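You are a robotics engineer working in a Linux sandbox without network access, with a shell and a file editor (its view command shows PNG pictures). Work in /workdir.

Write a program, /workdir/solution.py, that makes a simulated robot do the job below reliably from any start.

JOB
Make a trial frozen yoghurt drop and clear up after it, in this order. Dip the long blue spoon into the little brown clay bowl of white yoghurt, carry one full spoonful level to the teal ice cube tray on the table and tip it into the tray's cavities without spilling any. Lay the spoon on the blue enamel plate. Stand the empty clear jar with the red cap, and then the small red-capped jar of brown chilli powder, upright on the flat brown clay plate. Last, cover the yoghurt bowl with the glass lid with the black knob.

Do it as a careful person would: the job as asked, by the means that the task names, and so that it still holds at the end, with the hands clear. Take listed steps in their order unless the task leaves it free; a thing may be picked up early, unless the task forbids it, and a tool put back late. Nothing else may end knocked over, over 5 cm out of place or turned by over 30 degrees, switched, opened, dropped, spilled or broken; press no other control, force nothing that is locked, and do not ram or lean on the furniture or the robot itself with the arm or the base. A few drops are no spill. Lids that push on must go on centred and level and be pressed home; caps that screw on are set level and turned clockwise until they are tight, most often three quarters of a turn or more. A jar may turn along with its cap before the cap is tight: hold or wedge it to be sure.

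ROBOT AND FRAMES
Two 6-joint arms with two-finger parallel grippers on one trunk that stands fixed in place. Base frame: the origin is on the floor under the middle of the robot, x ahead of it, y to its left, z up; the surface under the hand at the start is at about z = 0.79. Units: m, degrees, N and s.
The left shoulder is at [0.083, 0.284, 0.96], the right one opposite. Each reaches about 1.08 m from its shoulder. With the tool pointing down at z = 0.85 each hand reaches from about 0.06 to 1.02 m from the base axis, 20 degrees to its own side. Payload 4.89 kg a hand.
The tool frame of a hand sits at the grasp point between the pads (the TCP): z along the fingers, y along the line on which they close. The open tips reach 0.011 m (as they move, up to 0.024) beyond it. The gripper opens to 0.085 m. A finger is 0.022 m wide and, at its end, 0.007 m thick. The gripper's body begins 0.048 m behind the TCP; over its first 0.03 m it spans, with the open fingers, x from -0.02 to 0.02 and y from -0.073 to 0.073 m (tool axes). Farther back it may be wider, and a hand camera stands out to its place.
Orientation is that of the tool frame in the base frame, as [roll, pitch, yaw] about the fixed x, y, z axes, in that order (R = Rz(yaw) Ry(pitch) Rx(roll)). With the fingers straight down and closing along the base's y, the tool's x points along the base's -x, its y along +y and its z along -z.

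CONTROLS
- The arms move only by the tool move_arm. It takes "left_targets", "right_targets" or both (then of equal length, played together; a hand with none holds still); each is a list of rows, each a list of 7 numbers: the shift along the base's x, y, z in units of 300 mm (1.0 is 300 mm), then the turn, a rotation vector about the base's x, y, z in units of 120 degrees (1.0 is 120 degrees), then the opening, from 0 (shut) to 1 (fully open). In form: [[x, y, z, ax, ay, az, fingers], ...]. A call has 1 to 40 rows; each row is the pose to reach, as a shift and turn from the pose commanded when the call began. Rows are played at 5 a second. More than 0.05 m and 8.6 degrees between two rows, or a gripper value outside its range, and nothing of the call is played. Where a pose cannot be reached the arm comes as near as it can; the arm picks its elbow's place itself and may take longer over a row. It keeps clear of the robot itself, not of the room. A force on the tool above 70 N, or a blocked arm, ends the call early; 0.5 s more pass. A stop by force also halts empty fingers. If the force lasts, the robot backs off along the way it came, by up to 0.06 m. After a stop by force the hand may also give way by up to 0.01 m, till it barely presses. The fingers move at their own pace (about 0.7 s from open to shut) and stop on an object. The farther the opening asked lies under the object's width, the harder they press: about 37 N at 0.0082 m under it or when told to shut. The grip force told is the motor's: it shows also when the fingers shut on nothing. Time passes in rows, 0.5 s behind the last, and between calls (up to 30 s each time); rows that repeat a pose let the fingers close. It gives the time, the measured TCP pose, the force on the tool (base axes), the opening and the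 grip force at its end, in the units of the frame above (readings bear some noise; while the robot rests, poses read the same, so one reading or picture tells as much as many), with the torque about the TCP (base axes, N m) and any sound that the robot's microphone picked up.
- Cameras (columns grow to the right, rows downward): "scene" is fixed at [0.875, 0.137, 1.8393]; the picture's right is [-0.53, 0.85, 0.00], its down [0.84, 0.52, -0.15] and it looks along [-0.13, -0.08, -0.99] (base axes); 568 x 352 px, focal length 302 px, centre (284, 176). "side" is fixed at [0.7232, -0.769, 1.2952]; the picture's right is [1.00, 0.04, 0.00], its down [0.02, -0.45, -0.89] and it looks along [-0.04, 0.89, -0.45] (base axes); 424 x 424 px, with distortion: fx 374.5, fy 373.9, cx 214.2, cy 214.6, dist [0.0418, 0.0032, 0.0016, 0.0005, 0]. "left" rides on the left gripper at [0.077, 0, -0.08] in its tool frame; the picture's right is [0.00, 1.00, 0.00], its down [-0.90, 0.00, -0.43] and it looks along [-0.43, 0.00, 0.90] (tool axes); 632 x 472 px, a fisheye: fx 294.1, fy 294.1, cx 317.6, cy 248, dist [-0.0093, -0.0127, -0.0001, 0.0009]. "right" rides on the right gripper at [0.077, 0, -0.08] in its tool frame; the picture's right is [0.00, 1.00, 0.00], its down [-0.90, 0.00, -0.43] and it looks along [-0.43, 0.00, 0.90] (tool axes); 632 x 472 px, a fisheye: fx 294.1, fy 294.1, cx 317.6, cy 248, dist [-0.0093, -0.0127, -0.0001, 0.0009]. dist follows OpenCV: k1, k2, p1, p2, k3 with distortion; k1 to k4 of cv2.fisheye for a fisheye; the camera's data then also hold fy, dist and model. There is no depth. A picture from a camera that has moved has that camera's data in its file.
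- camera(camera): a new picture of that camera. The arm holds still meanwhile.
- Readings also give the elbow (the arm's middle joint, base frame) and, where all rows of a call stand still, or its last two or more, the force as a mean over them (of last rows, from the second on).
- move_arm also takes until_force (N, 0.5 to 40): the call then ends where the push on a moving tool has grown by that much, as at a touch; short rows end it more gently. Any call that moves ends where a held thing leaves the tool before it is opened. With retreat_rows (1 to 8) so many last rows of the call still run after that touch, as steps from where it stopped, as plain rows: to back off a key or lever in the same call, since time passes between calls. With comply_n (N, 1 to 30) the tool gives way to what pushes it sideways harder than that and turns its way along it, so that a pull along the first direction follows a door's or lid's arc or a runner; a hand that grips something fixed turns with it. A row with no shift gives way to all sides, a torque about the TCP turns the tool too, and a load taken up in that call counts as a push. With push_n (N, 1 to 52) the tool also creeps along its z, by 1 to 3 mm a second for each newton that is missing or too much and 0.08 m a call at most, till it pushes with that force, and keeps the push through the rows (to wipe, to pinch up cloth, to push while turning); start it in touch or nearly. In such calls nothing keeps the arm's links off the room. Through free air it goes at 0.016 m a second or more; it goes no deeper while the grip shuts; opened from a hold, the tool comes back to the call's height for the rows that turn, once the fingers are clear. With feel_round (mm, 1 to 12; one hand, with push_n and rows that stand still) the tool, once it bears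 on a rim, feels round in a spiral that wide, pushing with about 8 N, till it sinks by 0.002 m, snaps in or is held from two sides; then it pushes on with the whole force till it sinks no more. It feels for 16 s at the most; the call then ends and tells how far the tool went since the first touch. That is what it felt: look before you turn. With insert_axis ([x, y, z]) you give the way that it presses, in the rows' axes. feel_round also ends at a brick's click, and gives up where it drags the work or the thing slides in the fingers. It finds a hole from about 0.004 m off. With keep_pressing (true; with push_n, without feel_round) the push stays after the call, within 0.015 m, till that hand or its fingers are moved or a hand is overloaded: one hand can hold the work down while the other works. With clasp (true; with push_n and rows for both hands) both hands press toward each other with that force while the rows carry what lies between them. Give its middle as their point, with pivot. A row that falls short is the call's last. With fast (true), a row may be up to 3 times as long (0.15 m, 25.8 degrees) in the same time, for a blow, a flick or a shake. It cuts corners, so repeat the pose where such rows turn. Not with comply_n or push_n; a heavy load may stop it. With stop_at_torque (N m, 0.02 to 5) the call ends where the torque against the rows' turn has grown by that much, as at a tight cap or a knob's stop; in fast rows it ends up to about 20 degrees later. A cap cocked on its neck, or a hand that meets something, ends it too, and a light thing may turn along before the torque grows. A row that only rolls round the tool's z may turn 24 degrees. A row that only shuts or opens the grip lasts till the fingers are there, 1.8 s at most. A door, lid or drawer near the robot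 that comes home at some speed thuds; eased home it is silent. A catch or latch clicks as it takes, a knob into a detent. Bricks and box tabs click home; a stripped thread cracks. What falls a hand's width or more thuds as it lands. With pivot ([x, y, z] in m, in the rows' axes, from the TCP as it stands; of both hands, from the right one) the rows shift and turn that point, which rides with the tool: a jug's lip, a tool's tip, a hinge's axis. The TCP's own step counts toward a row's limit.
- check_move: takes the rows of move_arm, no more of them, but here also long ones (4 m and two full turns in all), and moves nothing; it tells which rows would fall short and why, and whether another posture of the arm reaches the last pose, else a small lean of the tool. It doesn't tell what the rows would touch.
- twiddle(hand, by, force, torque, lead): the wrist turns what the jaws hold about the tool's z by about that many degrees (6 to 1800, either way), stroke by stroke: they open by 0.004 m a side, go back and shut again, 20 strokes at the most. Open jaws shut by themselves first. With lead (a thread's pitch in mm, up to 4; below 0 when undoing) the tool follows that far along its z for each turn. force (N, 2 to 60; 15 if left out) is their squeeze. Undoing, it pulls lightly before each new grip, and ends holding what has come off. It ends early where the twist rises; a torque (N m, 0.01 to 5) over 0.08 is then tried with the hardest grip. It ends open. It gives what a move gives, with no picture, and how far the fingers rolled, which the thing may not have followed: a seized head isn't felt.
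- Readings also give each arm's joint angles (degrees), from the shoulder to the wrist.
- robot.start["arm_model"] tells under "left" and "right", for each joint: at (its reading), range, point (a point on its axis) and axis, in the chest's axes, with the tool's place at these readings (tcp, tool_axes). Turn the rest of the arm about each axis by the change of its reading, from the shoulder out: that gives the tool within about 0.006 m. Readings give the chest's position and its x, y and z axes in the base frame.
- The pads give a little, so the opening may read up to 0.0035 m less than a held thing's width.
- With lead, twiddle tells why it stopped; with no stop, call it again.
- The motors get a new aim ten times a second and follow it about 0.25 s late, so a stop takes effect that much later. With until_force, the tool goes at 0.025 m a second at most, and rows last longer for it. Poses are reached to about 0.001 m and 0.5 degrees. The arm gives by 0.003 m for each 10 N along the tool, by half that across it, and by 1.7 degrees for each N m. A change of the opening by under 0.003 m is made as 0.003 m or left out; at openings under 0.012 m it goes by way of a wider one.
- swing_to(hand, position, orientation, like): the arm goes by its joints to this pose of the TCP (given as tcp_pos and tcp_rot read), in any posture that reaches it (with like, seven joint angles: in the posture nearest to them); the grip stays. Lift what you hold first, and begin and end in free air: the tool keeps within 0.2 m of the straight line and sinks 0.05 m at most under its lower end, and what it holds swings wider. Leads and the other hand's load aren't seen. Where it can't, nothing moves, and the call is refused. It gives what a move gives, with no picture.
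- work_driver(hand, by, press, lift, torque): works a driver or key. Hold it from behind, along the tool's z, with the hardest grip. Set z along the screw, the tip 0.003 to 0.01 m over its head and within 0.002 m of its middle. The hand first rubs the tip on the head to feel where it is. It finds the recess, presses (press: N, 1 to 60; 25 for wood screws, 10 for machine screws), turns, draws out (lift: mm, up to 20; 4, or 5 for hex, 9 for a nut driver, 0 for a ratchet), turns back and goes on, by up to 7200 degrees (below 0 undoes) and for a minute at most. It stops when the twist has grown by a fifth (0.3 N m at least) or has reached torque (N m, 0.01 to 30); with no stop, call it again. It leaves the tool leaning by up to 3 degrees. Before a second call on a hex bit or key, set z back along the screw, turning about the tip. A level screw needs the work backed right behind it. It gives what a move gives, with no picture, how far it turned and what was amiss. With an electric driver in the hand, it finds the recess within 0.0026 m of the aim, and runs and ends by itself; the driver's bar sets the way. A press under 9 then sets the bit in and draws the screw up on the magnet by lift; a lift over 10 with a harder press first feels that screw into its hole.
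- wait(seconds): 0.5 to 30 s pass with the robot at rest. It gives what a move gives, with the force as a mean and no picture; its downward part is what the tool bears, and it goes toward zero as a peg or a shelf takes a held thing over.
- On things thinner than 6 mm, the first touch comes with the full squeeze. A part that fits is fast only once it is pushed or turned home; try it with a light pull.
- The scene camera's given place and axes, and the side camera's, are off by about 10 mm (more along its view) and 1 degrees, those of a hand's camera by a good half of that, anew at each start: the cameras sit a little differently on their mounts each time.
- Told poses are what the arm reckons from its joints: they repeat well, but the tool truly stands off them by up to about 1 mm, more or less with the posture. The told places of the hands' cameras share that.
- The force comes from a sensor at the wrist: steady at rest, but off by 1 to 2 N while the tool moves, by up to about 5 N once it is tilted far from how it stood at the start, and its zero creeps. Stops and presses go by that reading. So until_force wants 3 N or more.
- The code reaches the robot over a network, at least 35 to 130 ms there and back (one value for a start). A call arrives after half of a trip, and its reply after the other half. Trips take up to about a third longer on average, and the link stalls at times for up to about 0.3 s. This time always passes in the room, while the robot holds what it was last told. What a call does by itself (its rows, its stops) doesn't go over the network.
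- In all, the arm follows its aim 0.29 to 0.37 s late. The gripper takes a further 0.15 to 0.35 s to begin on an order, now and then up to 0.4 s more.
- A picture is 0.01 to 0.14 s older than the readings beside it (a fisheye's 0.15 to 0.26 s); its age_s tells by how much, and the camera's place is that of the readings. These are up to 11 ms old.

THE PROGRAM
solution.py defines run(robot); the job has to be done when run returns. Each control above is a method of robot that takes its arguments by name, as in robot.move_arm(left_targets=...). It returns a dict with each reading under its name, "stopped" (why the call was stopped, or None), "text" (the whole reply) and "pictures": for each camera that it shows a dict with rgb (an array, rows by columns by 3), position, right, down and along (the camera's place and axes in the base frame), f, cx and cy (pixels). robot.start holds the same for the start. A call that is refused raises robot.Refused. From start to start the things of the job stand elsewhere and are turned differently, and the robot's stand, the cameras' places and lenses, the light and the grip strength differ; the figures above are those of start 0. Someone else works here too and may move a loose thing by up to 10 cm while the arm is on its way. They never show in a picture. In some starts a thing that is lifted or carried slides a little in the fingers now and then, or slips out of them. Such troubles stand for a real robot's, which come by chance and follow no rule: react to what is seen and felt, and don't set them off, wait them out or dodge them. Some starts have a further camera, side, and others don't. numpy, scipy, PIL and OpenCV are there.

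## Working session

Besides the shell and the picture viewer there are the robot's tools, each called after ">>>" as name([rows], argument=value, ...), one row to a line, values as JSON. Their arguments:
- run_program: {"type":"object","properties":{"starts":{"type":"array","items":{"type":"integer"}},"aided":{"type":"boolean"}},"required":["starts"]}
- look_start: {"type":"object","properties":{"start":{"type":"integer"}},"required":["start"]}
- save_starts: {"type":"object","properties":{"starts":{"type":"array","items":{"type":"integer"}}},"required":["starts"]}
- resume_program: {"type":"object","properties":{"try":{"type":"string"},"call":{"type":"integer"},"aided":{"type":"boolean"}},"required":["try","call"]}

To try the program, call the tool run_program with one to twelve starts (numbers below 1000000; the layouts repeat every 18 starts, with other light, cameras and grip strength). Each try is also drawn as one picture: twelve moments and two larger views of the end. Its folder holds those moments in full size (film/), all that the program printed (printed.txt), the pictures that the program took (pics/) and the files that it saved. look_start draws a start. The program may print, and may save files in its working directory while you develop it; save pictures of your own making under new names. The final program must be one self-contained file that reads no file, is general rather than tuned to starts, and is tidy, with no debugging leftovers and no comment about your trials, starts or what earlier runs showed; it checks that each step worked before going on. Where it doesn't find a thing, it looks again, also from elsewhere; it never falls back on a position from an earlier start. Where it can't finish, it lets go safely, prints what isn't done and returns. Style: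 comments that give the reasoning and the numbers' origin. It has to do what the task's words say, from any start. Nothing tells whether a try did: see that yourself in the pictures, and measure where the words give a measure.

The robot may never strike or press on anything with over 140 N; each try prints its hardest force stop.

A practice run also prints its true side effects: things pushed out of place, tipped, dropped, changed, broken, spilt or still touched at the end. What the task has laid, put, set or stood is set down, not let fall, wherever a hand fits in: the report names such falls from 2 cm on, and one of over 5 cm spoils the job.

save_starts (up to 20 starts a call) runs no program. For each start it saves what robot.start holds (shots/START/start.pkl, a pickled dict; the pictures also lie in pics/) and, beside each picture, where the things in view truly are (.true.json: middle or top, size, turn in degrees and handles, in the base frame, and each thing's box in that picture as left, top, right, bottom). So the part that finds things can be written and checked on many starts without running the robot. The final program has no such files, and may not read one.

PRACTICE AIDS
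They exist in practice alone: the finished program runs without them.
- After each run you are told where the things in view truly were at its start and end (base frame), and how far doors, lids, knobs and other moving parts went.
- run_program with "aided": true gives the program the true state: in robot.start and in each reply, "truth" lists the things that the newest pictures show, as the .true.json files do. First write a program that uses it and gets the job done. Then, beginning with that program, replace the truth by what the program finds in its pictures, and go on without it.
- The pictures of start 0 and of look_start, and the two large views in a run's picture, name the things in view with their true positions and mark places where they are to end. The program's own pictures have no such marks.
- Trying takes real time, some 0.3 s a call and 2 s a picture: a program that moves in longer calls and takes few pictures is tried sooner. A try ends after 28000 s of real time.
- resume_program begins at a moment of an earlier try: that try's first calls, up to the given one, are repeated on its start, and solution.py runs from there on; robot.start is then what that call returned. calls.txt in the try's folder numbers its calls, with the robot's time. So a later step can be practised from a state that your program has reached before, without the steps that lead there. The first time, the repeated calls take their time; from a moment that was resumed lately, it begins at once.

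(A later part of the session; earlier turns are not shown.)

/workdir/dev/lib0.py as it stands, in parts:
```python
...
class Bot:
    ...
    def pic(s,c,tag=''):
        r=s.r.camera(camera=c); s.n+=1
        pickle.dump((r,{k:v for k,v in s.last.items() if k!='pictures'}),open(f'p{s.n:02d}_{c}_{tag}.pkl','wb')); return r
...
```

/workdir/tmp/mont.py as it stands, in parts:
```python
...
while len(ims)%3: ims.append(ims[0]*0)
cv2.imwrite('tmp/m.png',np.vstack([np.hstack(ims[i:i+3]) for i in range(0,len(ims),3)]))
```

>>> run_program(starts=[0], aided=true)

```text
start 0: the program ran to its end; ended at 48 s after 38 calls; force stops 0; side effects: none; picture: runs/002_start0/film.png
truly, at the start (base frame, m): enamel spoon middle [0.72, -0.139, 0.793], turned -90.0 degrees; nut bowl middle [0.7, 0.078, 0.811], turned -90.0 degrees; ice cube tray middle [0.72, 0.32, 0.806], turned 0.0 degrees; enamel plate middle [0.918, -0.037, 0.801], turned 89.0 degrees; small jar middle [0.88, -0.24, 0.854], turned -90.0 degrees; clay plate middle [0.97, 0.2, 0.801], turned -90.0 degrees; chilli powder jar middle [0.97, 0.39, 0.844], turned -90.0 degrees; slow cooker lid middle [0.424, 0.063, 0.821], turned -119.0 degrees; small jar cap middle [0.88, -0.24, 0.929], turned -90.0 degrees; chilli powder jar cap middle [0.97, 0.39, 0.909], turned -90.0 degrees
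truly, at the end (base frame, m): enamel spoon middle [0.708, -0.189, 0.793], turned -90.0 degrees; nut bowl middle [0.7, 0.078, 0.811], turned -90.0 degrees; ice cube tray middle [0.72, 0.32, 0.806], turned 0.0 degrees; enamel plate middle [0.918, -0.037, 0.801], turned 89.0 degrees; small jar middle [0.88, -0.24, 0.854], turned -90.0 degrees; clay plate middle [0.97, 0.2, 0.801], turned -90.0 degrees; chilli powder jar middle [0.97, 0.39, 0.844], turned -90.0 degrees; slow cooker lid middle [0.424, 0.063, 0.821], turned -119.0 degrees; chilli powder jar cap middle [0.97, 0.39, 0.909], turned -90.0 degrees; small jar cap middle [0.88, -0.24, 0.929], turned -90.0 degrees
 -0.1002, 0.9207] [179.9, 34.8, 180.0] F [0.1, 0.4, -0.1] T [0.0, 0.04, -0.07] w 0.0851 0.0 q [20.2, 27.6, 0.0, 106.4, 167.2, 101.3, 16.8]
   ik [ 20.2  27.6   0.  106.5 167.4 101.4  16.8] []
bowlside t 26.0 [0.6606, -0.0301, 0.8497] [180.0, 35.1, -120.1] F [0.0, 0.7, 0.5] T [-0.1, 0.06, -0.04] w 0.0851 0.0 q [13.9, 34.9, 0.0, 106.1, 167.0, 65.6, -40.3]
   ik [ 13.9  34.8   0.  106.  166.8  65.6 -40.4] []
 t 27.9 [0.6595, -0.0995, 0.9502] [180.0, 35.2, -150.0] F [0.6, 0.5, 0.0] T [-0.03, 0.14, -0.05] w 0.0851 0.0 q [13.3, 20.9, 0.0, 111.6, 166.6, 80.4, -13.8]
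   ik [ 13.2  20.9   0.  111.4 166.2  80.5 -13.9] []
jarside t 29.7 [0.7797, -0.2404, 0.9197] [-179.9, 49.8, -179.7] F [0.2, 0.1, -0.4] T [0.02, 0.03, -0.02] w 0.0851 0.1 q [4.8, 34.8, 0.0, 107.3, 191.7, 93.6, 2.9]
   ik [  4.9  34.8   0.  107.3 192.   93.7   3.1] []
 t 32.2 [0.5998, -0.2, 1.0005] [-180.0, 0.2, 180.0] F [1.0, 0.2, -0.5] T [0.01, 0.16, -0.02] w 0.0851 0.2 q [8.9, 13.2, 0.0, 96.4, 109.8, 90.1, 8.8]
   ik [  8.9  13.4   0.   96.2 109.6  90.    8.9] []
lid t 34.6 [0.4249, 0.0634, 0.9598] [-179.7, -0.2, -140.4] F [0.6, 0.5, 0.5] T [-0.03, 0.11, 0.01] w 0.0851 0.0 q [40.3, 18.4, 0.0, 95.8, 114.1, 90.3, 0.6]
   ik [ 40.2  18.2   0.   96.1 114.3  90.    0.2] []
lidside t 36.8 [0.3599, -0.0603, 0.87] [179.8, 35.0, -119.9] F [0.1, 1.5, 1.2] T [-0.22, 0.09, -0.04] w 0.0851 0.1 q [22.2, 8.4, 0.0, 148.4, 185.6, 69.2, -32.6]
   ik [ 22.4   8.4   0.  148.3 185.8  69.5 -32.3] []
 t 39.7 [0.4995, -0.2496, 1.0495] [179.8, 0.1, -179.9] F [0.1, 0.8, 0.3] T [-0.07, 0.04, -0.01] w 0.0851 0.0 q [4.6, -4.0, 0.0, 107.7, 103.8, 89.9, 4.5]
   ik [  4.6  -3.9   0.  107.4 103.5  90.    4.6] []
chilli t 42.2 [0.8799, 0.3905, 0.9302] [179.8, 49.9, 179.9] F [1.6, 0.1, -2.3] T [-0.08, -0.16, -0.06] w 0.0851 0.1 q [-9.5, 40.4, 0.0, 93.9, 183.9, 82.9, -6.2]
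   ik [ -9.5  40.4   0.   93.9 183.9  82.8  -6.1] []
plate t 44.1 [0.8594, 0.2198, 0.9299] [179.9, 40.2, 170.0] F [0.6, 0.4, -2.5] T [-0.11, -0.18, -0.1] w 0.0851 0.0 q [3.5, 39.1, 0.0, 88.6, 167.7, 85.9, -5.0]
   ik [  3.4  39.1   0.   88.4 167.2  85.8  -5. ] []
plate t 45.4 [0.8406, 0.1899, 0.8603] [-179.8, 40.0, 180.0] F [1.6, 0.0, -1.4] T [-0.05, 0.01, -0.04] w 0.0851 0.1 q [8.5, 44.9, 0.0, 90.5, 175.1, 95.2, 6.5]
   ik [  8.6  44.9   0.   90.6 175.1  95.5   6.6] []
 t 47.5 [0.8002, 0.2999, 1.0493] [-179.9, 0.1, 179.8] F [0.5, 0.4, -0.3] T [-0.06, 0.08, -0.03] w 0.0851 0.0 q [-1.1, 35.3, 0.0, 57.0, 92.4, 89.9, -1.3]
   ik [-1.1 35.4  0.  56.7 92.1 90.  -1.1] []
```

```bash
cd /workdir; ls runs/002_start0 runs/002_start0/*/; cat runs/002_start0/calls.txt | head -20; head -c 9000 runs/002_start0/printed.txt | tail -c 6500
cat > tmp/mp.py <<'E'
import sys,cv2,numpy as np
cols=int(sys.argv[1]); fs=sys.argv[2:]
ims=[]
for f in fs:
    im=cv2.imread(f); im=cv2.resize(im,(632,472)) if im.shape[:2]!=(472,632) else im
    cv2.putText(im,f.split('/')[-1],(5,20),0,0.6,(0,255,255),2); ims.append(im)
while len(ims)%cols: ims.append(ims[0]*0)
cv2.imwrite('tmp/m.png',np.vstack([np.hstack(ims[i:i+cols]) for i in range(0,len(ims),cols)]))
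E
python3 tmp/mp.py 3 $(ls runs/002_start0/pics/*.png | grep -v 000_ | head -9); cp tmp/m.png tmp/m1.png; python3 tmp/mp.py 3 $(ls runs/002_start0/pics/*.png | grep -v 000_ | tail -n +10)
```

```text
runs/002_start0:
calls.txt
film
film.png
p01_left_tray.pkl
p02_left_tray.pkl
p03_left_bowl.pkl
p04_left_bowl.pkl
p05_right_spoon.pkl
p06_right_spoon.pkl
p07_right_spoonside.pkl
p08_right_spoonside.pkl
p09_right_bowlside.pkl
p10_right_jarside.pkl
p11_right_lid.pkl
p12_right_lidside.pkl
p13_left_chilli.pkl
p14_left_plate.pkl
p15_left_plate.pkl
pics
printed.txt
solution.py

runs/002_start0/film/:
00_0s.png
01_6s.png
02_13s.png
03_13s.png
04_18s.png
05_23s.png
06_30s.png
07_35s.png
08_40s.png
09_40s.png
10_45s.png
11_48s.png

runs/002_start0/pics/:
000_left.json
000_left.png
000_right.json
000_right.png
000_scene.json
000_scene.png
000_side.json
000_side.png
002_left.json
002_left.png
004_left.json
004_left.png
008_left.json
008_left.png
010_left.json
010_left.png
014_right.json
014_right.png
016_right.json
016_right.png
020_right.json
020_right.png
022_right.json
022_right.png
026_right.json
026_right.png
030_right.json
030_right.png
033_right.json
033_right.png
036_right.json
036_right.png
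040_left.json
040_left.png
042_left.json
042_left.png
045_left.json
045_left.png
1 2.0 s move_arm
2 2.1 s camera
3 3.7 s move_arm
4 3.8 s camera
5 5.8 s move_arm
6 7.0 s move_arm
7 7.1 s camera
8 9.9 s move_arm
9 10.1 s camera
10 12.7 s move_arm
11 14.8 s move_arm
12 14.9 s camera
13 16.5 s move_arm
14 16.6 s camera
15 18.2 s move_arm
16 20.3 s move_arm
17 20.4 s camera
18 21.9 s move_arm
19 21.9 s camera
20 23.4 s move_arm
0.821], 'size': [0.23, 0.191, 0.063], 'yaw': -119.0, 'tilt': 0, 'foot_top_z': [0.79, 0.853], 'handles': [[0.424, 0.063, 0.845]]}, {'name': 'small jar cap', 'centre': [0.88, -0.24, 0.929], 'size': [0.064, 0.061, 0.02], 'yaw': -90.0, 'tilt': 0, 'foot_top_z': [0.919, 0.939]}, {'name': 'chilli powder jar cap', 'centre': [0.97, 0.39, 0.909], 'size': [0.046, 0.044, 0.02], 'yaw': -90.0, 'tilt': 0, 'foot_top_z': [0.899, 0.919]}]
['Refused', 'start']
tray t 2.0 [0.7397, 0.3196, 0.9304] [180.0, -0.2, 179.9] F [-0.2, -0.4, -0.7] T [0.05, -0.03, 0.02] w 0.0851 0.1 q [-2.9, 30.3, 0.0, 82.9, 113.0, 90.0, -2.9]
   ik [ -2.9  30.3   0.   83.  113.3  90.   -2.9] []
time: 2.0
left_tcp_pos: [0.7397, 0.3196, 0.9304]
left_tcp_rot: [180.0, -0.2, 179.9]
left_force: [-0.2, -0.4, -0.7]
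left_torque: [0.05, -0.03, 0.02]
left_gripper_width: 0.0851
left_finger_force: 0.1
left_joint angles: [-2.9, 30.3, 0.0, 82.9, 113.0, 90.0, -2.9]
left_elbow: [0.274, 0.424, 1.3269]
right_tcp_pos: [0.6117, -0.1669, 1.072]
right_tcp_rot: [180.0, 0.0, 179.9]
right_force: [0.2, 0.3, -0.1]
right_torque: [-0.02, 0.02, -0.02]
right_gripper_width: 0.0851
right_finger_force: 0.0
right_joint angles: [11.9, 14.2, 0.0, 84.3, 98.4, 90.0, 12.0]
right_elbow: [0.1608, -0.3919, 1.3719]
left joints allow a turn about the tool's z of: [170.0, -170.0]
chest position: [0.0001, 0.0, 0.9599]
chest axes: [[1.0, -0.0001, -0.0001], [0.0001, 1.0, 0.0], [0.0001, 0.0, 1.0]]
dict_keys(['stopped', 'text', 'time', 'left_tcp_pos', 'left_tcp_rot', 'left_force', 'left_torque', 'left_gripper_width', 'left_finger_force', 'left_joint angles', 'left_elbow', 'right_tcp_pos', 'right_tcp_rot', 'right_force', 'right_torque', 'right_gripper_width', 'right_finger_force', 'right_joint angles', 'right_elbow', "left joints allow a turn about the tool's z of", 'chest position', 'chest axes', 'truth', 'pictures'])
dict_keys(['stopped', 'text', 'taken', 'truth', 'pictures'])
taken
tray t 3.7 [0.7404, 0.3207, 0.9495] [179.9, -24.7, 179.9] F [0.3, -0.3, 0.2] T [0.03, 0.04, -0.01] w 0.0851 0.1 q [-2.5, 44.4, 0.0, 53.3, 73.0, 91.2, -2.3]
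   ik [-2.5 44.5  0.  53.  72.5 91.1 -2.3] []
 t 5.8 [0.7199, 0.0997, 0.9504] [179.9, -25.2, -179.6] F [-0.2, 0.0, -0.1] T [0.01, 0.0, 0.0] w 0.0851 0.1 q [13.4, 51.7, 0.0, 40.1, 67.2, 84.3, 12.5]
   ik [13.4 51.6  0.  40.3 67.5 84.4 12.2] []
bowl t 7.0 [0.7348, 0.078, 0.8841] [-179.6, -25.0, 179.6] F [0.2, -0.4, 0.8] T [0.06, 0.0, -0.01] w 0.0851 0.1 q [14.6, 57.3, 0.0, 39.3, 72.3, 83.6, 13.0]
   ik [14.7 57.4  0.  39.  72.1 83.9 13.3] []
bowl t 9.9 [0.6999, 0.0782, 0.9004] [169.9, 0.0, 120.2] F [1.6, -0.1, -1.1] T [0.04, 0.2, 0.02] w 0.0851 0.1 q [20.1, 35.0, 0.0, 82.4, 123.9, 97.7, -40.2]
   ik [ 20.1  35.1   0.   82.3 123.9  97.7 -40.4] []
 t 12.7 [0.6196, 0.2998, 1.0498] [-179.8, 0.1, -179.9] F [0.1, -0.4, -0.2] T [0.09, 0.02, 0.01] w 0.0851 0.1 q [-1.5, 10.0, 0.0, 92.8, 103.0, 89.8, -1.4]
   ik [ -1.4  10.1   0.   92.6 102.7  90.   -1.4] []
spoon t 14.8 [0.7197, -0.1402, 0.8996] [180.0, -0.1, 179.9] F [0.6, 0.8, 0.3] T [-0.1, 0.08, -0.01] w 0.0851 0.1 q [12.2, 35.7, 0.0, 78.9, 114.5, 90.0, 12.3]
   ik [ 12.2  35.7   0.   78.9 114.6  90.   12.2] []
spoon t 16.5 [0.7548, -0.22, 0.8506] [180.0, -24.6, 179.9] F [0.3, 1.5, 0.8] T [-0.19, 0.01, 0.08] w 0.0851 0.0 q [4.7, 53.1, 0.0, 52.1, 80.7, 88.0, 4.4]
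   ik [ 4.7 53.5  0.  51.4 80.  88.   4.3] []
 t 18.2 [0.72, -0.2204, 0.8797] [179.8, -0.3, 180.0] F [0.7, 0.9, -0.1] T [-0.08, 0.14, 0.03] w 0.0851 0.0 q [5.5, 33.6, 0.0, 85.6, 119.0, 89.8, 5.5]
   ik [  5.7  33.5   0.   85.8 119.3  90.    5.7] []
spoonside t 20.3 [0.6807, -0.2195, 0.8399] [-179.5, 35.1, -179.7] F [0.1, -0.3, 0.2] T [0.07, 0.08, 0.02] w 0.0851 0.1 q [7.9, 32.1, 0.0, 117.8, 184.7, 94.9, 6.2]
   ik [  7.7  31.9   0.  118.  184.6  94.4   6.3] []
spoonside t 21.9 [0.6793, -0.0999, 0.8399] [-179.9, 34.9, -180.0] F [1.1, 0.2, -0.7] T [0.05, 0.1, -0.03] w 0.0851 0.1 q [20.3, 36.2, 0.0, 108.3, 177.7, 101.5, 16.9]
   ik [ 20.2  36.2   0.  108.3 177.8 101.4  16.8] []
 t 23.4 [0.6802, -0.1002, 0.9207] [179.9, 34.8, 180.0] F [0.1, 0.4, -0.1] T [0.0, 0.04, -0.07] w 0.0851 0.0 q [20.2, 27.6, 0.0, 106.4, 167.2, 101.3, 16.8]
   ik [ 20.2  27.6   0.  106.5 167.4 101.4  16.8] []
bowlside t 26.0 [0.6606, -0.0301, 0.8497] [180.0, 35.1, -120.1] F [0.0, 0.7, 0.5] T [-0.1, 0.06, -0.04] w 0.0851 0.0 q [13.9, 34.9, 0.0, 106.1, 167.0, 65.6, -40.3]
   ik [ 13.9  34.8   0.  106.  166.8  65.6 -40.4] []
 t 27.9 [0.6595, -0.0995, 0.9502] [180.0, 35.2, -150.0] F [0.6, 0.5, 0.0] T [-0.03, 0.14, -0.05] w 0.0851 0.0 q [13.3, 20.9, 0.0, 111.6, 166.6, 80.4, -13.8]
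   ik [ 13.2  20.9   0.  111.4 166.2  80.5 -13.9] []
jarside t 29.7 [0.7797, -0.2404, 0.9197] [-179.9, 49.8, -179.7] F [0.2, 0.1, -0.4] T [0.02, 0.03, -0.02] w 0.0851 0.1 q [4.8, 34.8, 0.0, 107.3, 191.7, 93.6, 2.9]
   ik [  4.9  34.8   0.  107.3 192.   93.7   3.1] []
 t 32.2 [0.5998, -0.2, 1.0005] [-180.0, 0.2, 180.0] F [1.0, 0.2, -0.5] T [0.01, 0.16, -0.02] w 0.0851 0.2 q [8.9, 13.2, 0.0, 96.4, 109.8, 90.1, 8.8]
   ik [  8.9  13.4   0.   96.2 109.6  90.    8.9] []
lid t 34.6 [0.4249, 0.0634, 0.9598] [-179.7, -0.2, -140.4] F [0.6, 0.5, 0.5] T [-0.03, 0.11, 0.01] w 0.0851 0.0 q [40.3, 18.4, 0.0, 95.8, 114.1, 90.3, 0.6]
   ik [ 40.2  18.2   0.   96.1 114.3  90.    0.2] []
lidside t 36.8 [0.3599, -0.0603, 0.87] [179.8, 35.0, -119.9] F [0.1, 1.5, 1.2] T [-0.22, 0.09, -0.04] w 0.0851 0.1 q [22.2, 8.4, 0.0, 148.4, 185.6, 69.2, -32.6]
   ik [ 22.4   8.4   0.  148.3 185.8  69.5 -32.3] []
 t 39.7 [0.4995, -0.2496, 1.0495] [179.8, 0.1, -179.9] F [0.1, 0.8, 0.3] T [-0.07, 0.04, -0.01] w 0.0851 0.0 q [4.6, -4.0, 0.0, 107.7, 103.8, 89.9, 4.5]
   ik [  4.6  -3.9   0.  107.4 103.5  90.    4.6] []
chilli t 42.2 [0.8799, 0.3905, 0.9302] [179.8, 49.9, 179.9] F [1.6, 0.1, -2.3] T [-0.08, -0.16, -0.06] w 0.0851 0.1 q [-9.5, 40.4, 0.0, 93.9, 183.9, 82.9, -6.2]
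   ik [ -9.5  40.4   0.   93.9 183.9  82.8  -6.1] []
plate t 44.1 [0.8594, 0.2198, 0.9299] [179.9, 40.2, 170.0] F [0.6, 0.4, -2.5] T [-0.11, -0.18, -0.1] w 0.0851 0.0 q [3.5, 39.1, 0.0, 88.6, 167.7, 85.9, -5.0]
   ik [  3.4  39.1   0.   88.4 167.2  85.8  -5. ] []
plate t 45.4 [0.8406, 0.1899, 0.8603] [-179.8, 40.0, 180.0] F [1.6, 0.0, -1.4] T [-0.05, 0.01, -0.04] w 0.0851 0.1 q [8.5, 44.9, 0.0, 90.5, 175.1, 95.2, 6.5]
   ik [  8.6  44.9   0.   90.6 175.1  95.5   6.6] []
 t 47.5 [0.8002, 0.2999, 1.0493] [-179.9, 0.1, 179.8] F [0.5, 0.4, -0.3] T [-0.06, 0.08, -0.03] w 0.0851 0.0 q [-1.1, 35.3, 0.0, 57.0, 92.4, 89.9, -1.3]
   ik [-1.1 35.4  0.  56.7 92.1 90.  -1.1] []
```

View /workdir/tmp/m1.png

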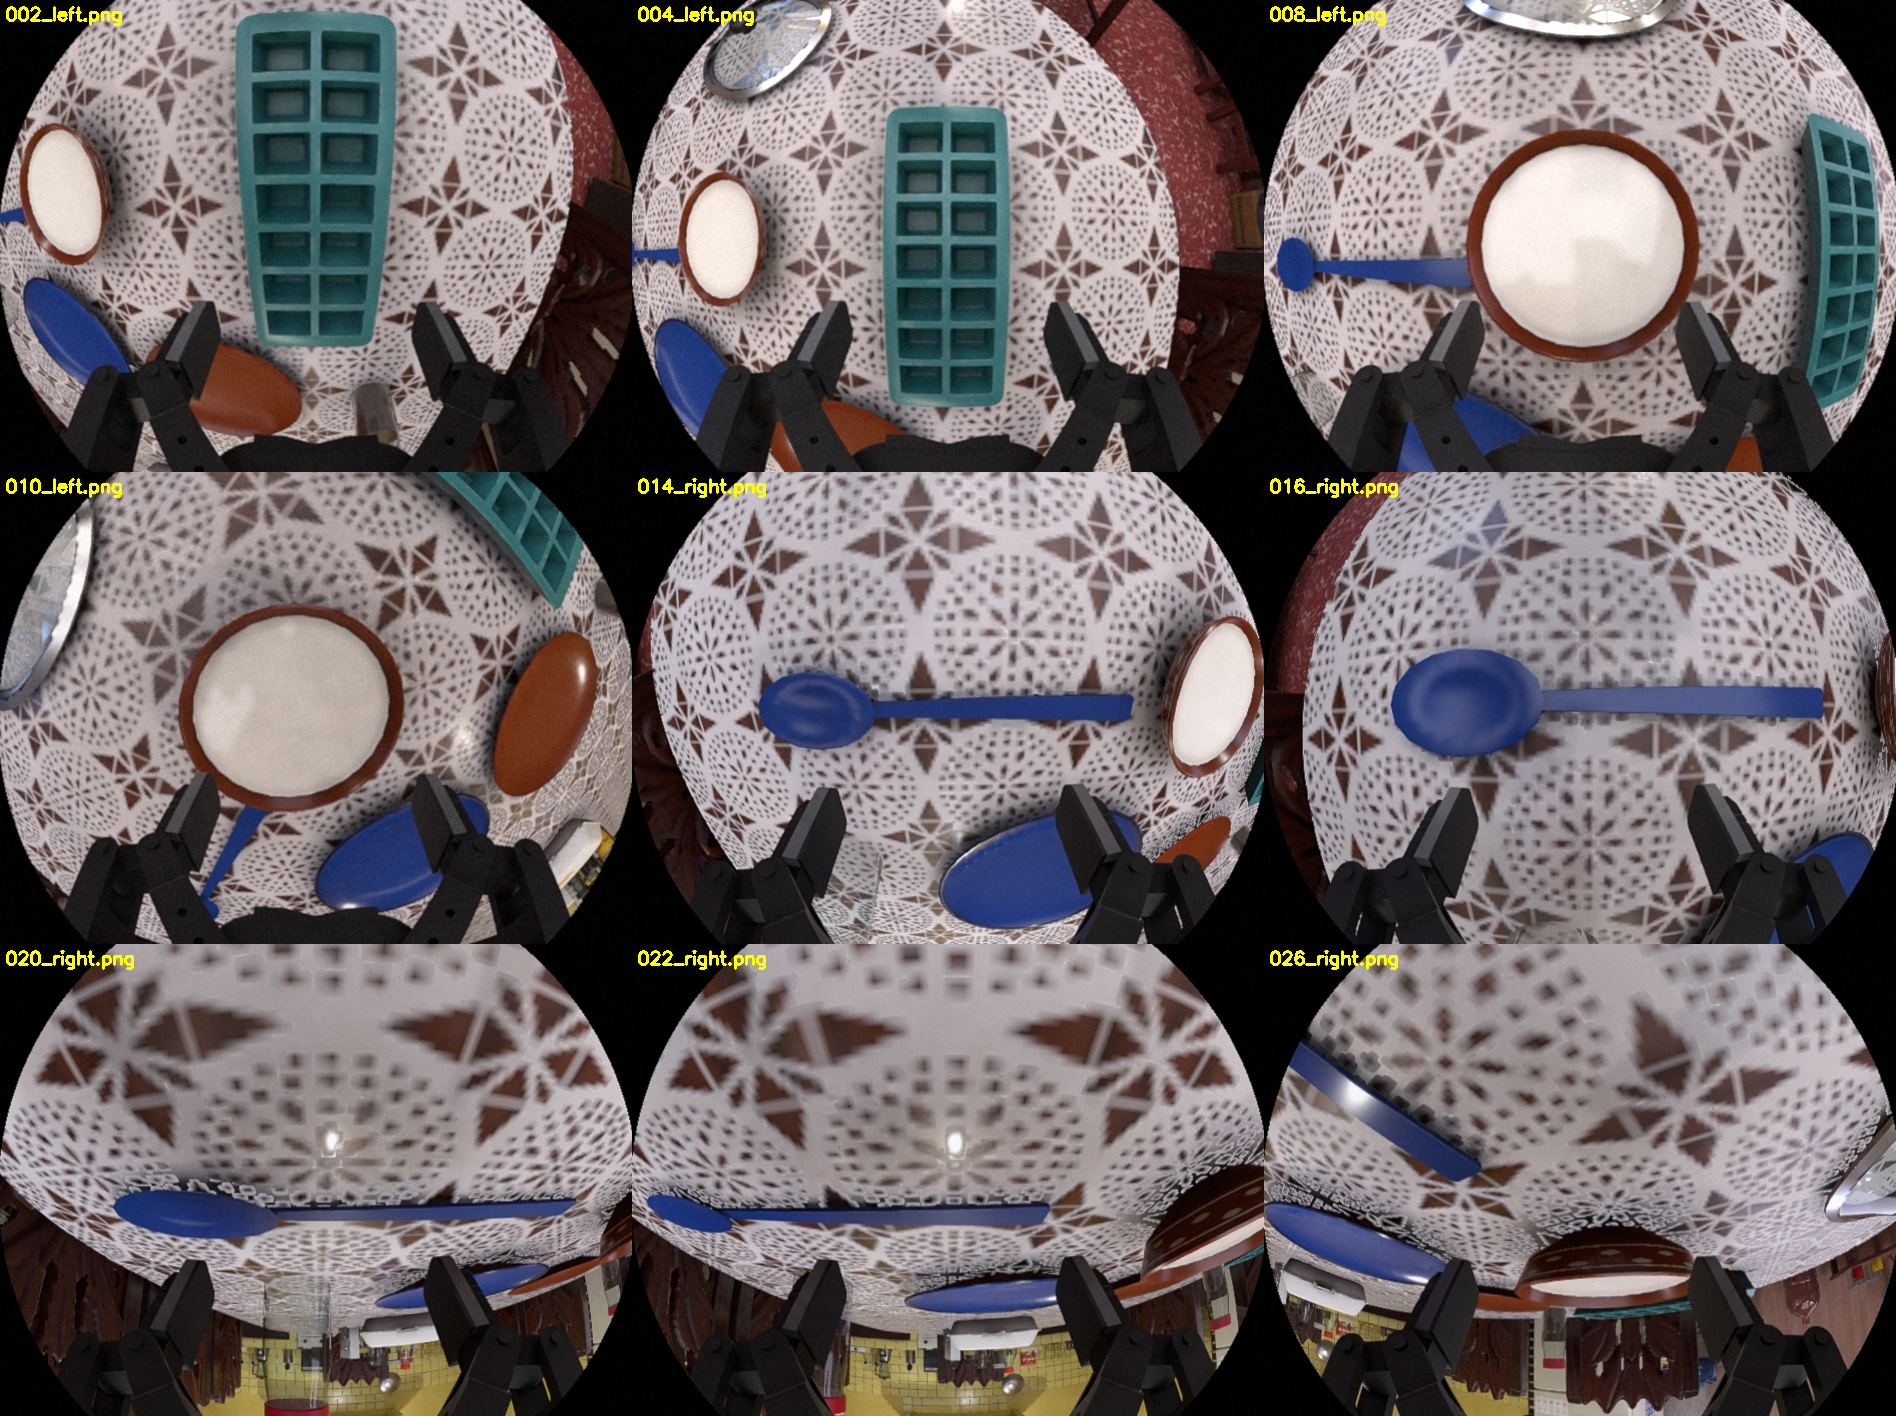

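View /workdir/tmp/m.png

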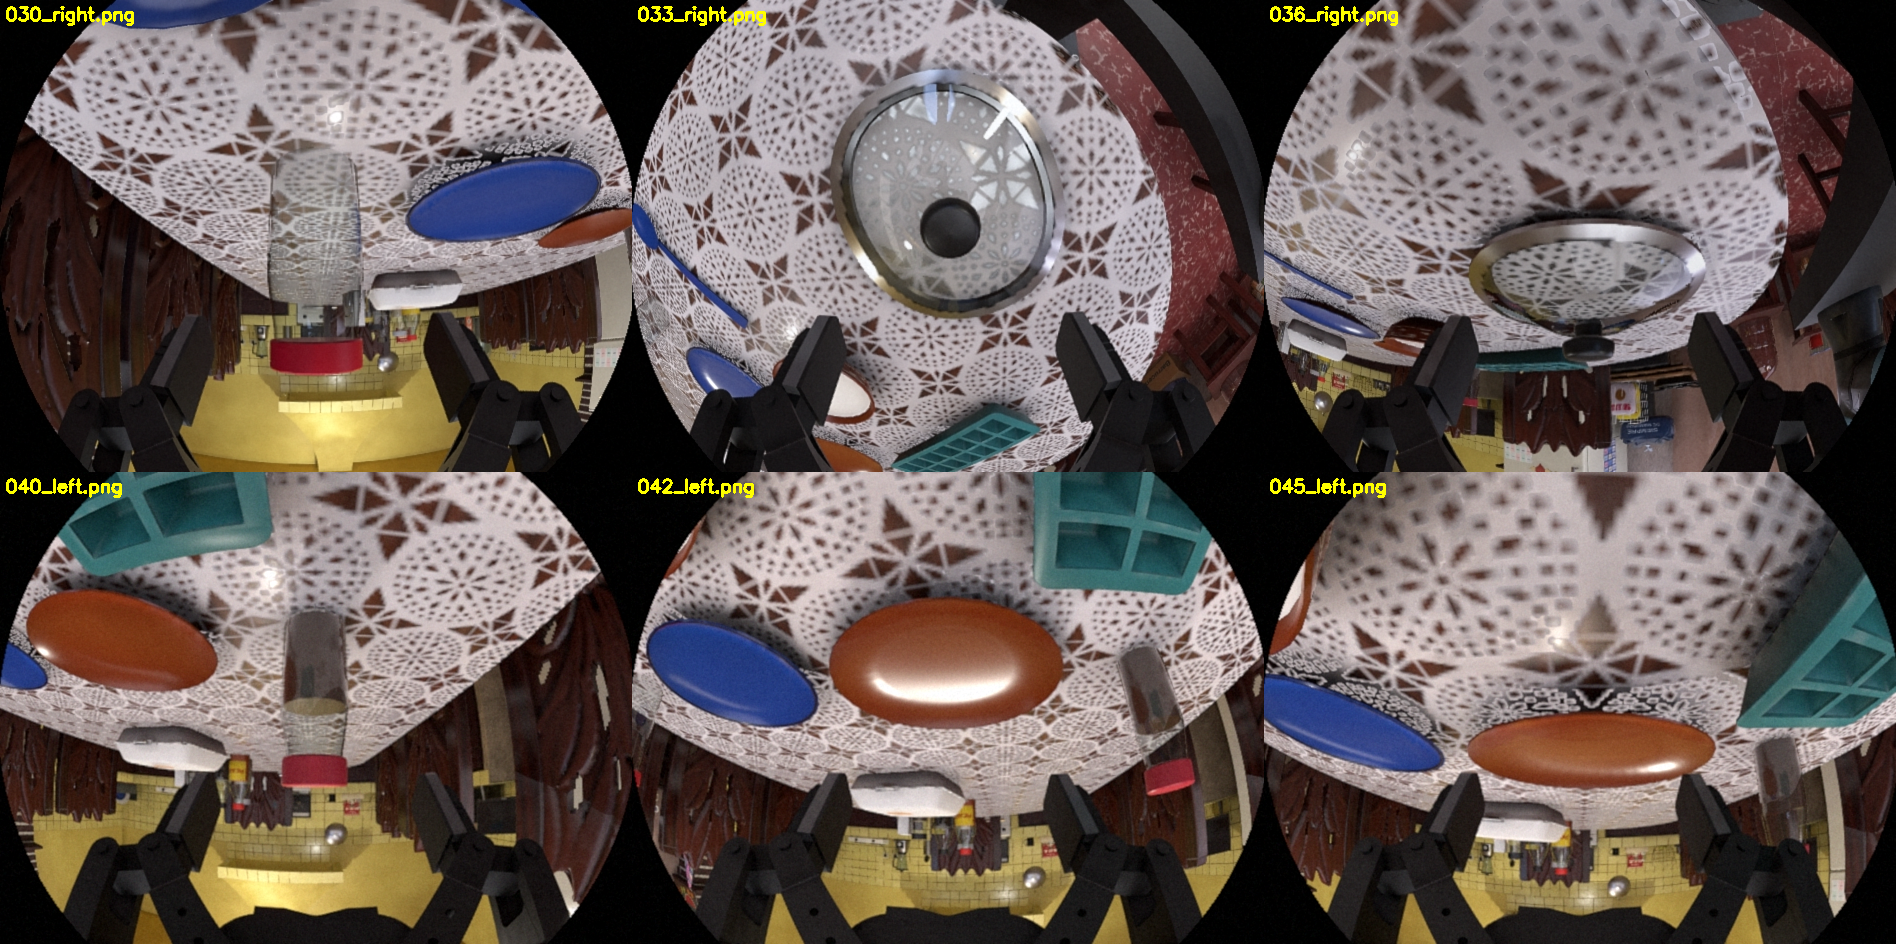

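```bash
cd /workdir; cat > dev/cam0.py <<'E'
import numpy as np, cv2
from scipy.spatial.transform import Rotation as Rot
from scipy.optimize import least_squares
TABLE=0.79
class View:
    def __init__(s,pic,mount=None):
        s.pic=pic; s.rgb=pic['rgb']
        s.p0=np.array(pic['position'],float)
        u,_,vt=np.linalg.svd(np.array([pic['right'],pic['down'],pic['along']],float).T); s.R0=u@vt
        s.f=np.array([pic['f'],pic.get('fy',pic['f'])]); s.c=np.array([pic['cx'],pic['cy']])
        s.model=pic.get('model'); s.dist=np.array(pic.get('dist',np.zeros(5)),float)
        s.set(np.zeros(6) if mount is None else mount)
    def set(s,m):
        s.p=s.p0+s.R0@m[:3]; s.R=s.R0@Rot.from_rotvec(m[3:6]).as_matrix(); return s
    def project(s,P):
        X=(np.asarray(P,float)-s.p)@s.R
        r=np.hypot(X[...,0],X[...,1])+1e-12
        if s.model=='fisheye':
            t=np.arctan2(r,X[...,2]); k=s.dist; t2=t*t
            d=t*(1+t2*(k[0]+t2*(k[1]+t2*(k[2]+t2*k[3]))))
            xy=X[...,:2]*(d/r)[...,None]
            xy[t>1.3]=9
        else:
            x,y=X[...,0]/X[...,2],X[...,1]/X[...,2]; k=s.dist; r2=x*x+y*y
            g=1+r2*(k[0]+r2*(k[1]+r2*k[4]))
            xy=np.stack([x*g+2*k[2]*x*y+k[3]*(r2+2*x*x),y*g+k[2]*(r2+2*y*y)+2*k[3]*x*y],-1)
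            xy[X[...,2]<=0]=9
        return xy*s.f+s.c
    def local(s,uv):
        uv=np.asarray(uv,float).reshape(-1,1,2); K=np.array([[s.f[0],0,s.c[0]],[0,s.f[1],s.c[1]],[0,0,1]])
        xy=(cv2.fisheye.undistortPoints if s.model=='fisheye' else cv2.undistortPoints)(uv,K,s.dist).reshape(-1,2)
        d=np.c_[xy,np.ones(len(xy))]; return d/np.linalg.norm(d,axis=1,keepdims=True)
    def hit(s,uv,z):
        d=s.local(uv)@s.R.T; return s.p+d*((z-s.p[2])/d[:,2])[:,None]
    def plan(s,x0,x1,y0,y1,z,res):
        X,Y=np.meshgrid(np.arange(x0,x1,res),np.arange(y0,y1,res),indexing='ij')
        uv=s.project(np.stack([X,Y,0*X+z],-1)).astype(np.float32)
        h,w=s.rgb.shape[:2]
        ok=(uv[...,0]>1)&(uv[...,0]<w-2)&(uv[...,1]>1)&(uv[...,1]<h-2)
        if s.model=='fisheye':
            ok&=np.linalg.norm(uv-s.c,axis=-1)<300
            ok&=~((uv[...,1]>285)&(np.abs(uv[...,0]-s.c[0])>75))&(uv[...,1]<415)
        return cv2.remap(s.rgb,uv[...,0],uv[...,1],cv2.INTER_LINEAR),ok,uv
def matches(a,b,reach=0.024,res=0.0015,half=16):
    box=(0.25,1.15,-0.45,0.55,TABLE,res)
    (A,oa,ua),(B,ob,ub)=a.plan(*box),b.plan(*box)
    A,B=[cv2.GaussianBlur(I[...,1].astype(np.float32),(0,0),0.8) for I in(A,B)]
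    m=int(reach/res); out=[]
    for i in range(half+m,A.shape[0]-half-m,20):
        for j in range(half+m,A.shape[1]-half-m,20):
            sa=np.s_[i-half:i+half+1,j-half:j+half+1]; sb=np.s_[i-half-m:i+half+m+1,j-half-m:j+half+m+1]
            if not(oa[sa].all() and ob[sa].all()) or A[sa].std()<10: continue
            c=cv2.matchTemplate(B[sb],A[sa],cv2.TM_CCOEFF_NORMED)
            k,l=np.unravel_index(c.argmax(),c.shape)
            if c[k,l]<0.8 or min(k,l)==0 or max(k,l)==2*m: continue
            dk=0.5*(c[k-1,l]-c[k+1,l])/(c[k-1,l]-2*c[k,l]+c[k+1,l]); dl=0.5*(c[k,l-1]-c[k,l+1])/(c[k,l-1]-2*c[k,l]+c[k,l+1])
            P=np.array([box[0]+i*res,box[2]+j*res,TABLE])
            out.append([P,P+res*np.array([k+dk-m,l+dl-m,0])])
    if not out: return None
    out=np.array(out); return a.local(a.project(out[:,0])),b.local(b.project(out[:,1]))
def ground(v,d,z):
    d=d@v.R.T; return v.p[:2]+d[:,:2]*((z-v.p[2])/d[:,2])[:,None]
E
cat > tmp/cal.py <<'E'
exec(open('dev/cam0.py').read())
import pickle,glob,itertools
V={}
st=pickle.load(open('shots/0/start.pkl','rb'))
for h in('left','right'): V['s_'+h]=(h,View(st['pictures'][h]))
for f in sorted(glob.glob('runs/002_start0/p*.pkl')):
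    r,l=pickle.load(open(f,'rb')); h=list(r['pictures'])[0]; V[f.split('/')[-1][:3]]=(h,View(r['pictures'][h]))
use=['s_left','s_right','p01','p02','p03','p04','p05','p06','p11']
x=np.zeros(13); x[12]=0.79
for it in range(2):
    M=[(a,b,matches(V[a][1],V[b][1],0.024 if it==0 else 0.006)) for a,b in itertools.combinations(use,2)]
    M=[m for m in M if m[2] is not None]
    def res(x):
        for h,v in V.values(): v.set(x[:6] if h=='left' else x[6:12])
        return np.concatenate([(ground(V[a][1],m[0],x[12])-ground(V[b][1],m[1],x[12])).ravel() for a,b,m in M])
    print('before',np.median(abs(res(x))))
    x=least_squares(res,x,loss='cauchy',f_scale=0.001).x; r=res(x)
    print(len(r),np.median(abs(r)),(x[:3]*1000).round(1),np.degrees(x[3:6]).round(2),(x[6:9]*1000).round(1),np.degrees(x[9:12]).round(2),x[12])
for a,b,m in M: print(a,b,len(m[0]),(np.median(ground(V[a][1],m[0],x[12])-ground(V[b][1],m[1],x[12]),0)*1000).round(2))
pickle.dump(({k:(h,v.pic) for k,(h,v) in V.items()},x),open('tmp/cal0.pkl','wb'))
E
time python3 tmp/cal.py
```

```text
before 0.0036650928183156323
3420 0.000624739734717869 [ 0.7 -0.1 -7. ] [-0.34  0.37 -0.34] [ 2.1 -2.5  6.2] [0.17 0.15 0.55] 0.7901933457301326
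before 0.0005111764653357165
2998 0.000495700278005301 [ 0.9 -0.1 -7.3] [-0.35  0.37 -0.36] [ 2.4 -2.3  6. ] [0.16 0.14 0.52] 0.7904748515053993
s_left s_right 136 [ 0.21 -0.02]
s_left p01 83 [-0.14  0.22]
s_left p02 142 [1.18 0.35]
s_left p03 100 [-0.18 -0.29]
s_left p04 40 [ 0.22 -0.57]
s_left p05 49 [0.29 0.6 ]
s_left p06 28 [-0.45 -0.07]
s_left p11 61 [ 0.48 -0.27]
s_right p01 22 [-0.5   0.12]
s_right p02 63 [0.8  0.76]
s_right p03 100 [-0.37 -0.29]
s_right p04 25 [ 0.17 -0.27]
s_right p05 80 [0.02 0.59]
s_right p06 60 [-0.81  0.01]
s_right p11 74 [ 0.15 -0.07]
p01 p02 42 [ 0.87 -0.71]
p01 p03 15 [ 0.2  -0.35]
p01 p04 22 [-0.18 -0.96]
p01 p11 9 [ 0.44 -1.35]
p02 p03 61 [-1.26 -0.79]
p02 p04 22 [-0.49 -1.35]
p02 p05 11 [-0.55 -0.4 ]
p02 p06 9 [-1.38 -1.13]
p02 p11 28 [-0.7  -1.89]
p03 p04 18 [ 0.56 -0.39]
p03 p05 32 [0.34 1.11]
p03 p06 30 [-0.31  0.54]
p03 p11 55 [0.71 0.45]
p04 p05 1 [-0.69  0.78]
p04 p11 6 [-0.13 -0.5 ]
p05 p06 33 [-0.88 -0.64]
p05 p11 15 [-0.2  -0.57]
p06 p11 27 [0.71 0.05]
real	0m9.052s
user	0m7.808s
sys	0m1.882s
```

```bash
cd /workdir; cat > tmp/geo.py <<'E'
exec(open('dev/cam0.py').read())
import pickle
P,x=pickle.load(open('tmp/cal0.pkl','rb'))
V={k:View(p,x[:6] if h=='left' else x[6:12]) for k,(h,p) in P.items()}
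def sect(v,o,a,b,ra,rb,res,grid=0.01):
    o,a,b=map(np.array,(o,a,b))
    A,B=np.meshgrid(np.arange(*ra,res),np.arange(rb[1],rb[0],-res))
    uv=v.project(o+A[...,None]*a+B[...,None]*b).astype(np.float32)
    im=cv2.remap(v.rgb,uv[...,0],uv[...,1],cv2.INTER_CUBIC)[...,::-1].copy()
    im=(255*(im/255)**0.7).astype(np.uint8)
    for s in np.arange(np.ceil(ra[0]/grid),ra[1]/grid):
        c=int(round((s*grid-ra[0])/res))
        for t in np.arange(np.ceil(rb[0]/grid),rb[1]/grid):
            r=int(round((rb[1]-t*grid)/res)); cv2.circle(im,(c,r),2 if s==0 or t==0 else 1,(0,255,0),-1)
            if s==np.ceil(ra[0]/grid): cv2.putText(im,str(int(t*grid*1000)),(2,r+4),0,0.4,(0,0,255),1)
        if s%2==0: cv2.putText(im,str(int(round(s*grid*1000))),(c-10,im.shape[0]-3),0,0.4,(0,0,255),1)
    return im
def stack(rows):
    rows=[np.hstack([np.pad(i,((0,max(j.shape[0] for j in r)-i.shape[0]),(0,4),(0,0))) for i in r]) for r in rows]
    W=max(r.shape[1] for r in rows); cv2.imwrite('tmp/m.png',np.vstack([np.pad(r,((0,4),(0,W-r.shape[1]),(0,0))) for r in rows]))
def side(v,o,*a):
    d=np.array(o)-v.p; d[2]=0; d/=np.linalg.norm(d); return sect(v,o,[d[1],-d[0],0],[0,0,1],*a)
if __name__=='__main__':
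  stack([[sect(V['p05'],[0.708,-0.189,0.796],[0,1,0],[-1,0,0],(-0.15,0.15),(-0.04,0.04),0.00025)],
  [sect(V['p02'],[0.72,0.32,0.822],[1,0,0],[0,1,0],(-0.15,0.15),(-0.075,0.075),0.0003),sect(V['p03'],[0.70,0.078,0.831],[1,0,0],[0,1,0],(-0.08,0.08),(-0.075,0.075),0.0003)],
  [side(V['p10'],[0.88,-0.24,0.79],(-0.05,0.05),(-0.01,0.16),0.0003),side(V['p13'],[0.97,0.39,0.79],(-0.05,0.05),(-0.01,0.16),0.0003),side(V['p12'],[0.424,0.063,0.79],(-0.12,0.12),(-0.01,0.08),0.0003)]])
E
python3 tmp/geo.py
```

```text
(no output)
```

View /workdir/tmp/m.png

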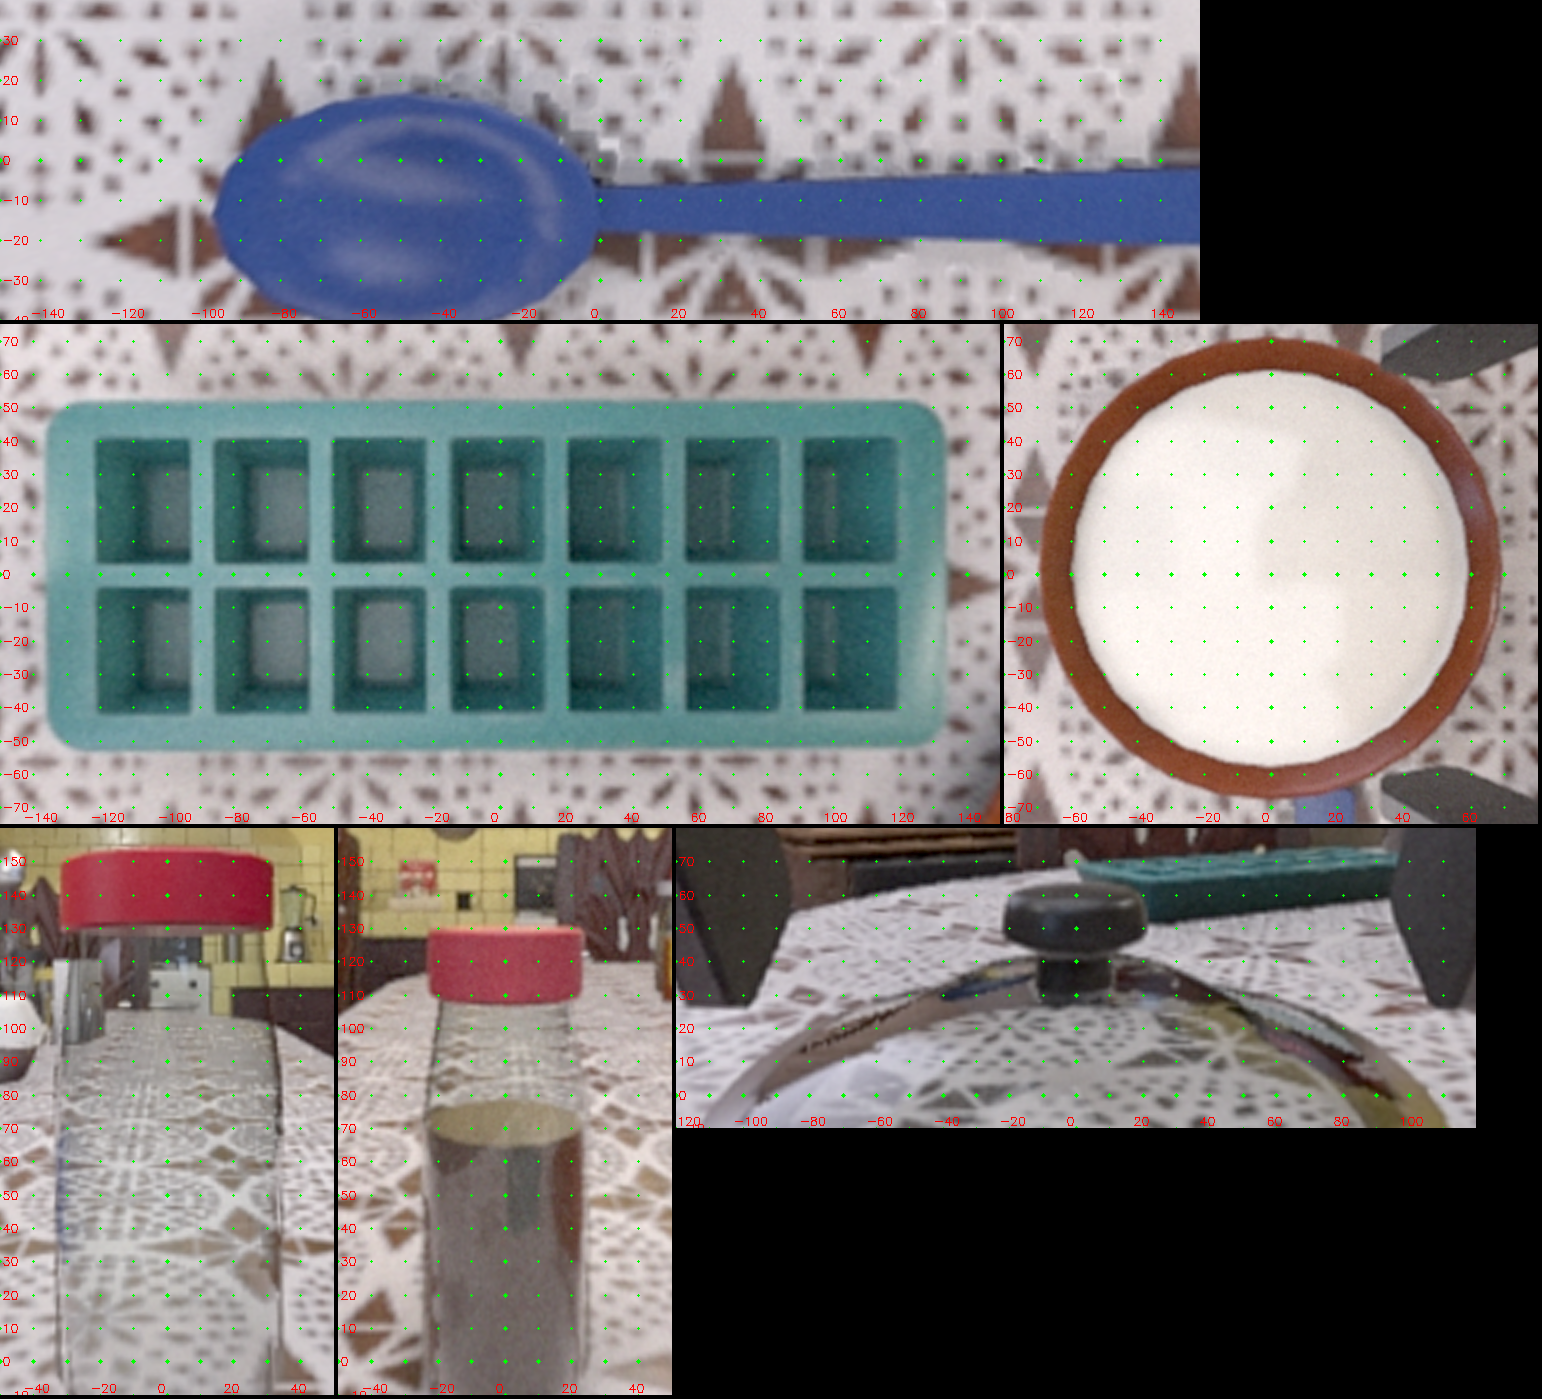

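```bash
cd /workdir; cat > tmp/geo2.py <<'E'
__name__='x'
exec(open('tmp/geo.py').read())
import glob
for f in sorted(glob.glob('runs/002_start0/p*.pkl')):
    r,l=pickle.load(open(f,'rb')); print(f[16:],[t['centre'] for t in r['truth'] if 'spoon' in t['name']],l['right_tcp_pos'])
o=[0.72,-0.139,0.80]
stack([[sect(V[k],o,[0,1,0],[-1,0,0],(-0.16,0.16),(-0.04,0.04),0.0004) for k in ks] for ks in (('p05','p06'),('p07','p08'))]+
 [[side(V['p09'],[0.70,0.08,0.79],(-0.09,0.09),(-0.02,0.07),0.00025),sect(V['p09'],[0.70,0.08,0.831],[1,0,0],[0,1,0],(-0.08,0.08),(-0.075,0.075),0.0004),sect(V['p01'],[0.70,0.08,0.831],[1,0,0],[0,1,0],(-0.08,0.08),(-0.075,0.075),0.0004)]])
for k in('p01','p03','p05','p06','p07','p08','p09'): print(k,V[k].p)
E
python3 tmp/geo2.py
```

```text
p01_left_tray.pkl [[0.72, -0.139, 0.793]] [0.6117, -0.1669, 1.072]
p02_left_tray.pkl [[0.72, -0.139, 0.793]] [0.6117, -0.1667, 1.0719]
p03_left_bowl.pkl [[0.72, -0.139, 0.793]] [0.6116, -0.1668, 1.0719]
p04_left_bowl.pkl [[0.72, -0.139, 0.793]] [0.6116, -0.1666, 1.0719]
p05_right_spoon.pkl [[0.72, -0.139, 0.793]] [0.7197, -0.1402, 0.8996]
p06_right_spoon.pkl [[0.708, -0.189, 0.793]] [0.7548, -0.22, 0.8506]
p07_right_spoonside.pkl [[0.708, -0.189, 0.793]] [0.6807, -0.2195, 0.8399]
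p08_right_spoonside.pkl [[0.708, -0.189, 0.793]] [0.6793, -0.0999, 0.8399]
p09_right_bowlside.pkl [[0.708, -0.189, 0.793]] [0.6606, -0.0301, 0.8497]
p10_right_jarside.pkl [[0.708, -0.189, 0.793]] [0.7797, -0.2404, 0.9197]
p11_right_lid.pkl [[0.708, -0.189, 0.793]] [0.4249, 0.0634, 0.9598]
p12_right_lidside.pkl [[0.708, -0.189, 0.793]] [0.3599, -0.0603, 0.87]
p13_left_chilli.pkl [[0.708, -0.189, 0.793]] [0.4994, -0.2494, 1.0496]
p14_left_plate.pkl [[0.708, -0.189, 0.793]] [0.4993, -0.2496, 1.0496]
p15_left_plate.pkl [[0.708, -0.189, 0.793]] [0.4994, -0.2495, 1.0495]
p01 [0.65929362 0.32008907 1.016359  ]
p03 [0.69844926 0.0792346  0.99629354]
p05 [ 0.64460862 -0.1388867   0.97311723]
p06 [ 0.71740994 -0.21838536  0.94868372]
p07 [ 0.57719276 -0.21771589  0.8556616 ]
p08 [ 0.57587092 -0.09808412  0.85625899]
p09 [ 0.6070581  -0.12065257  0.86607227]
```

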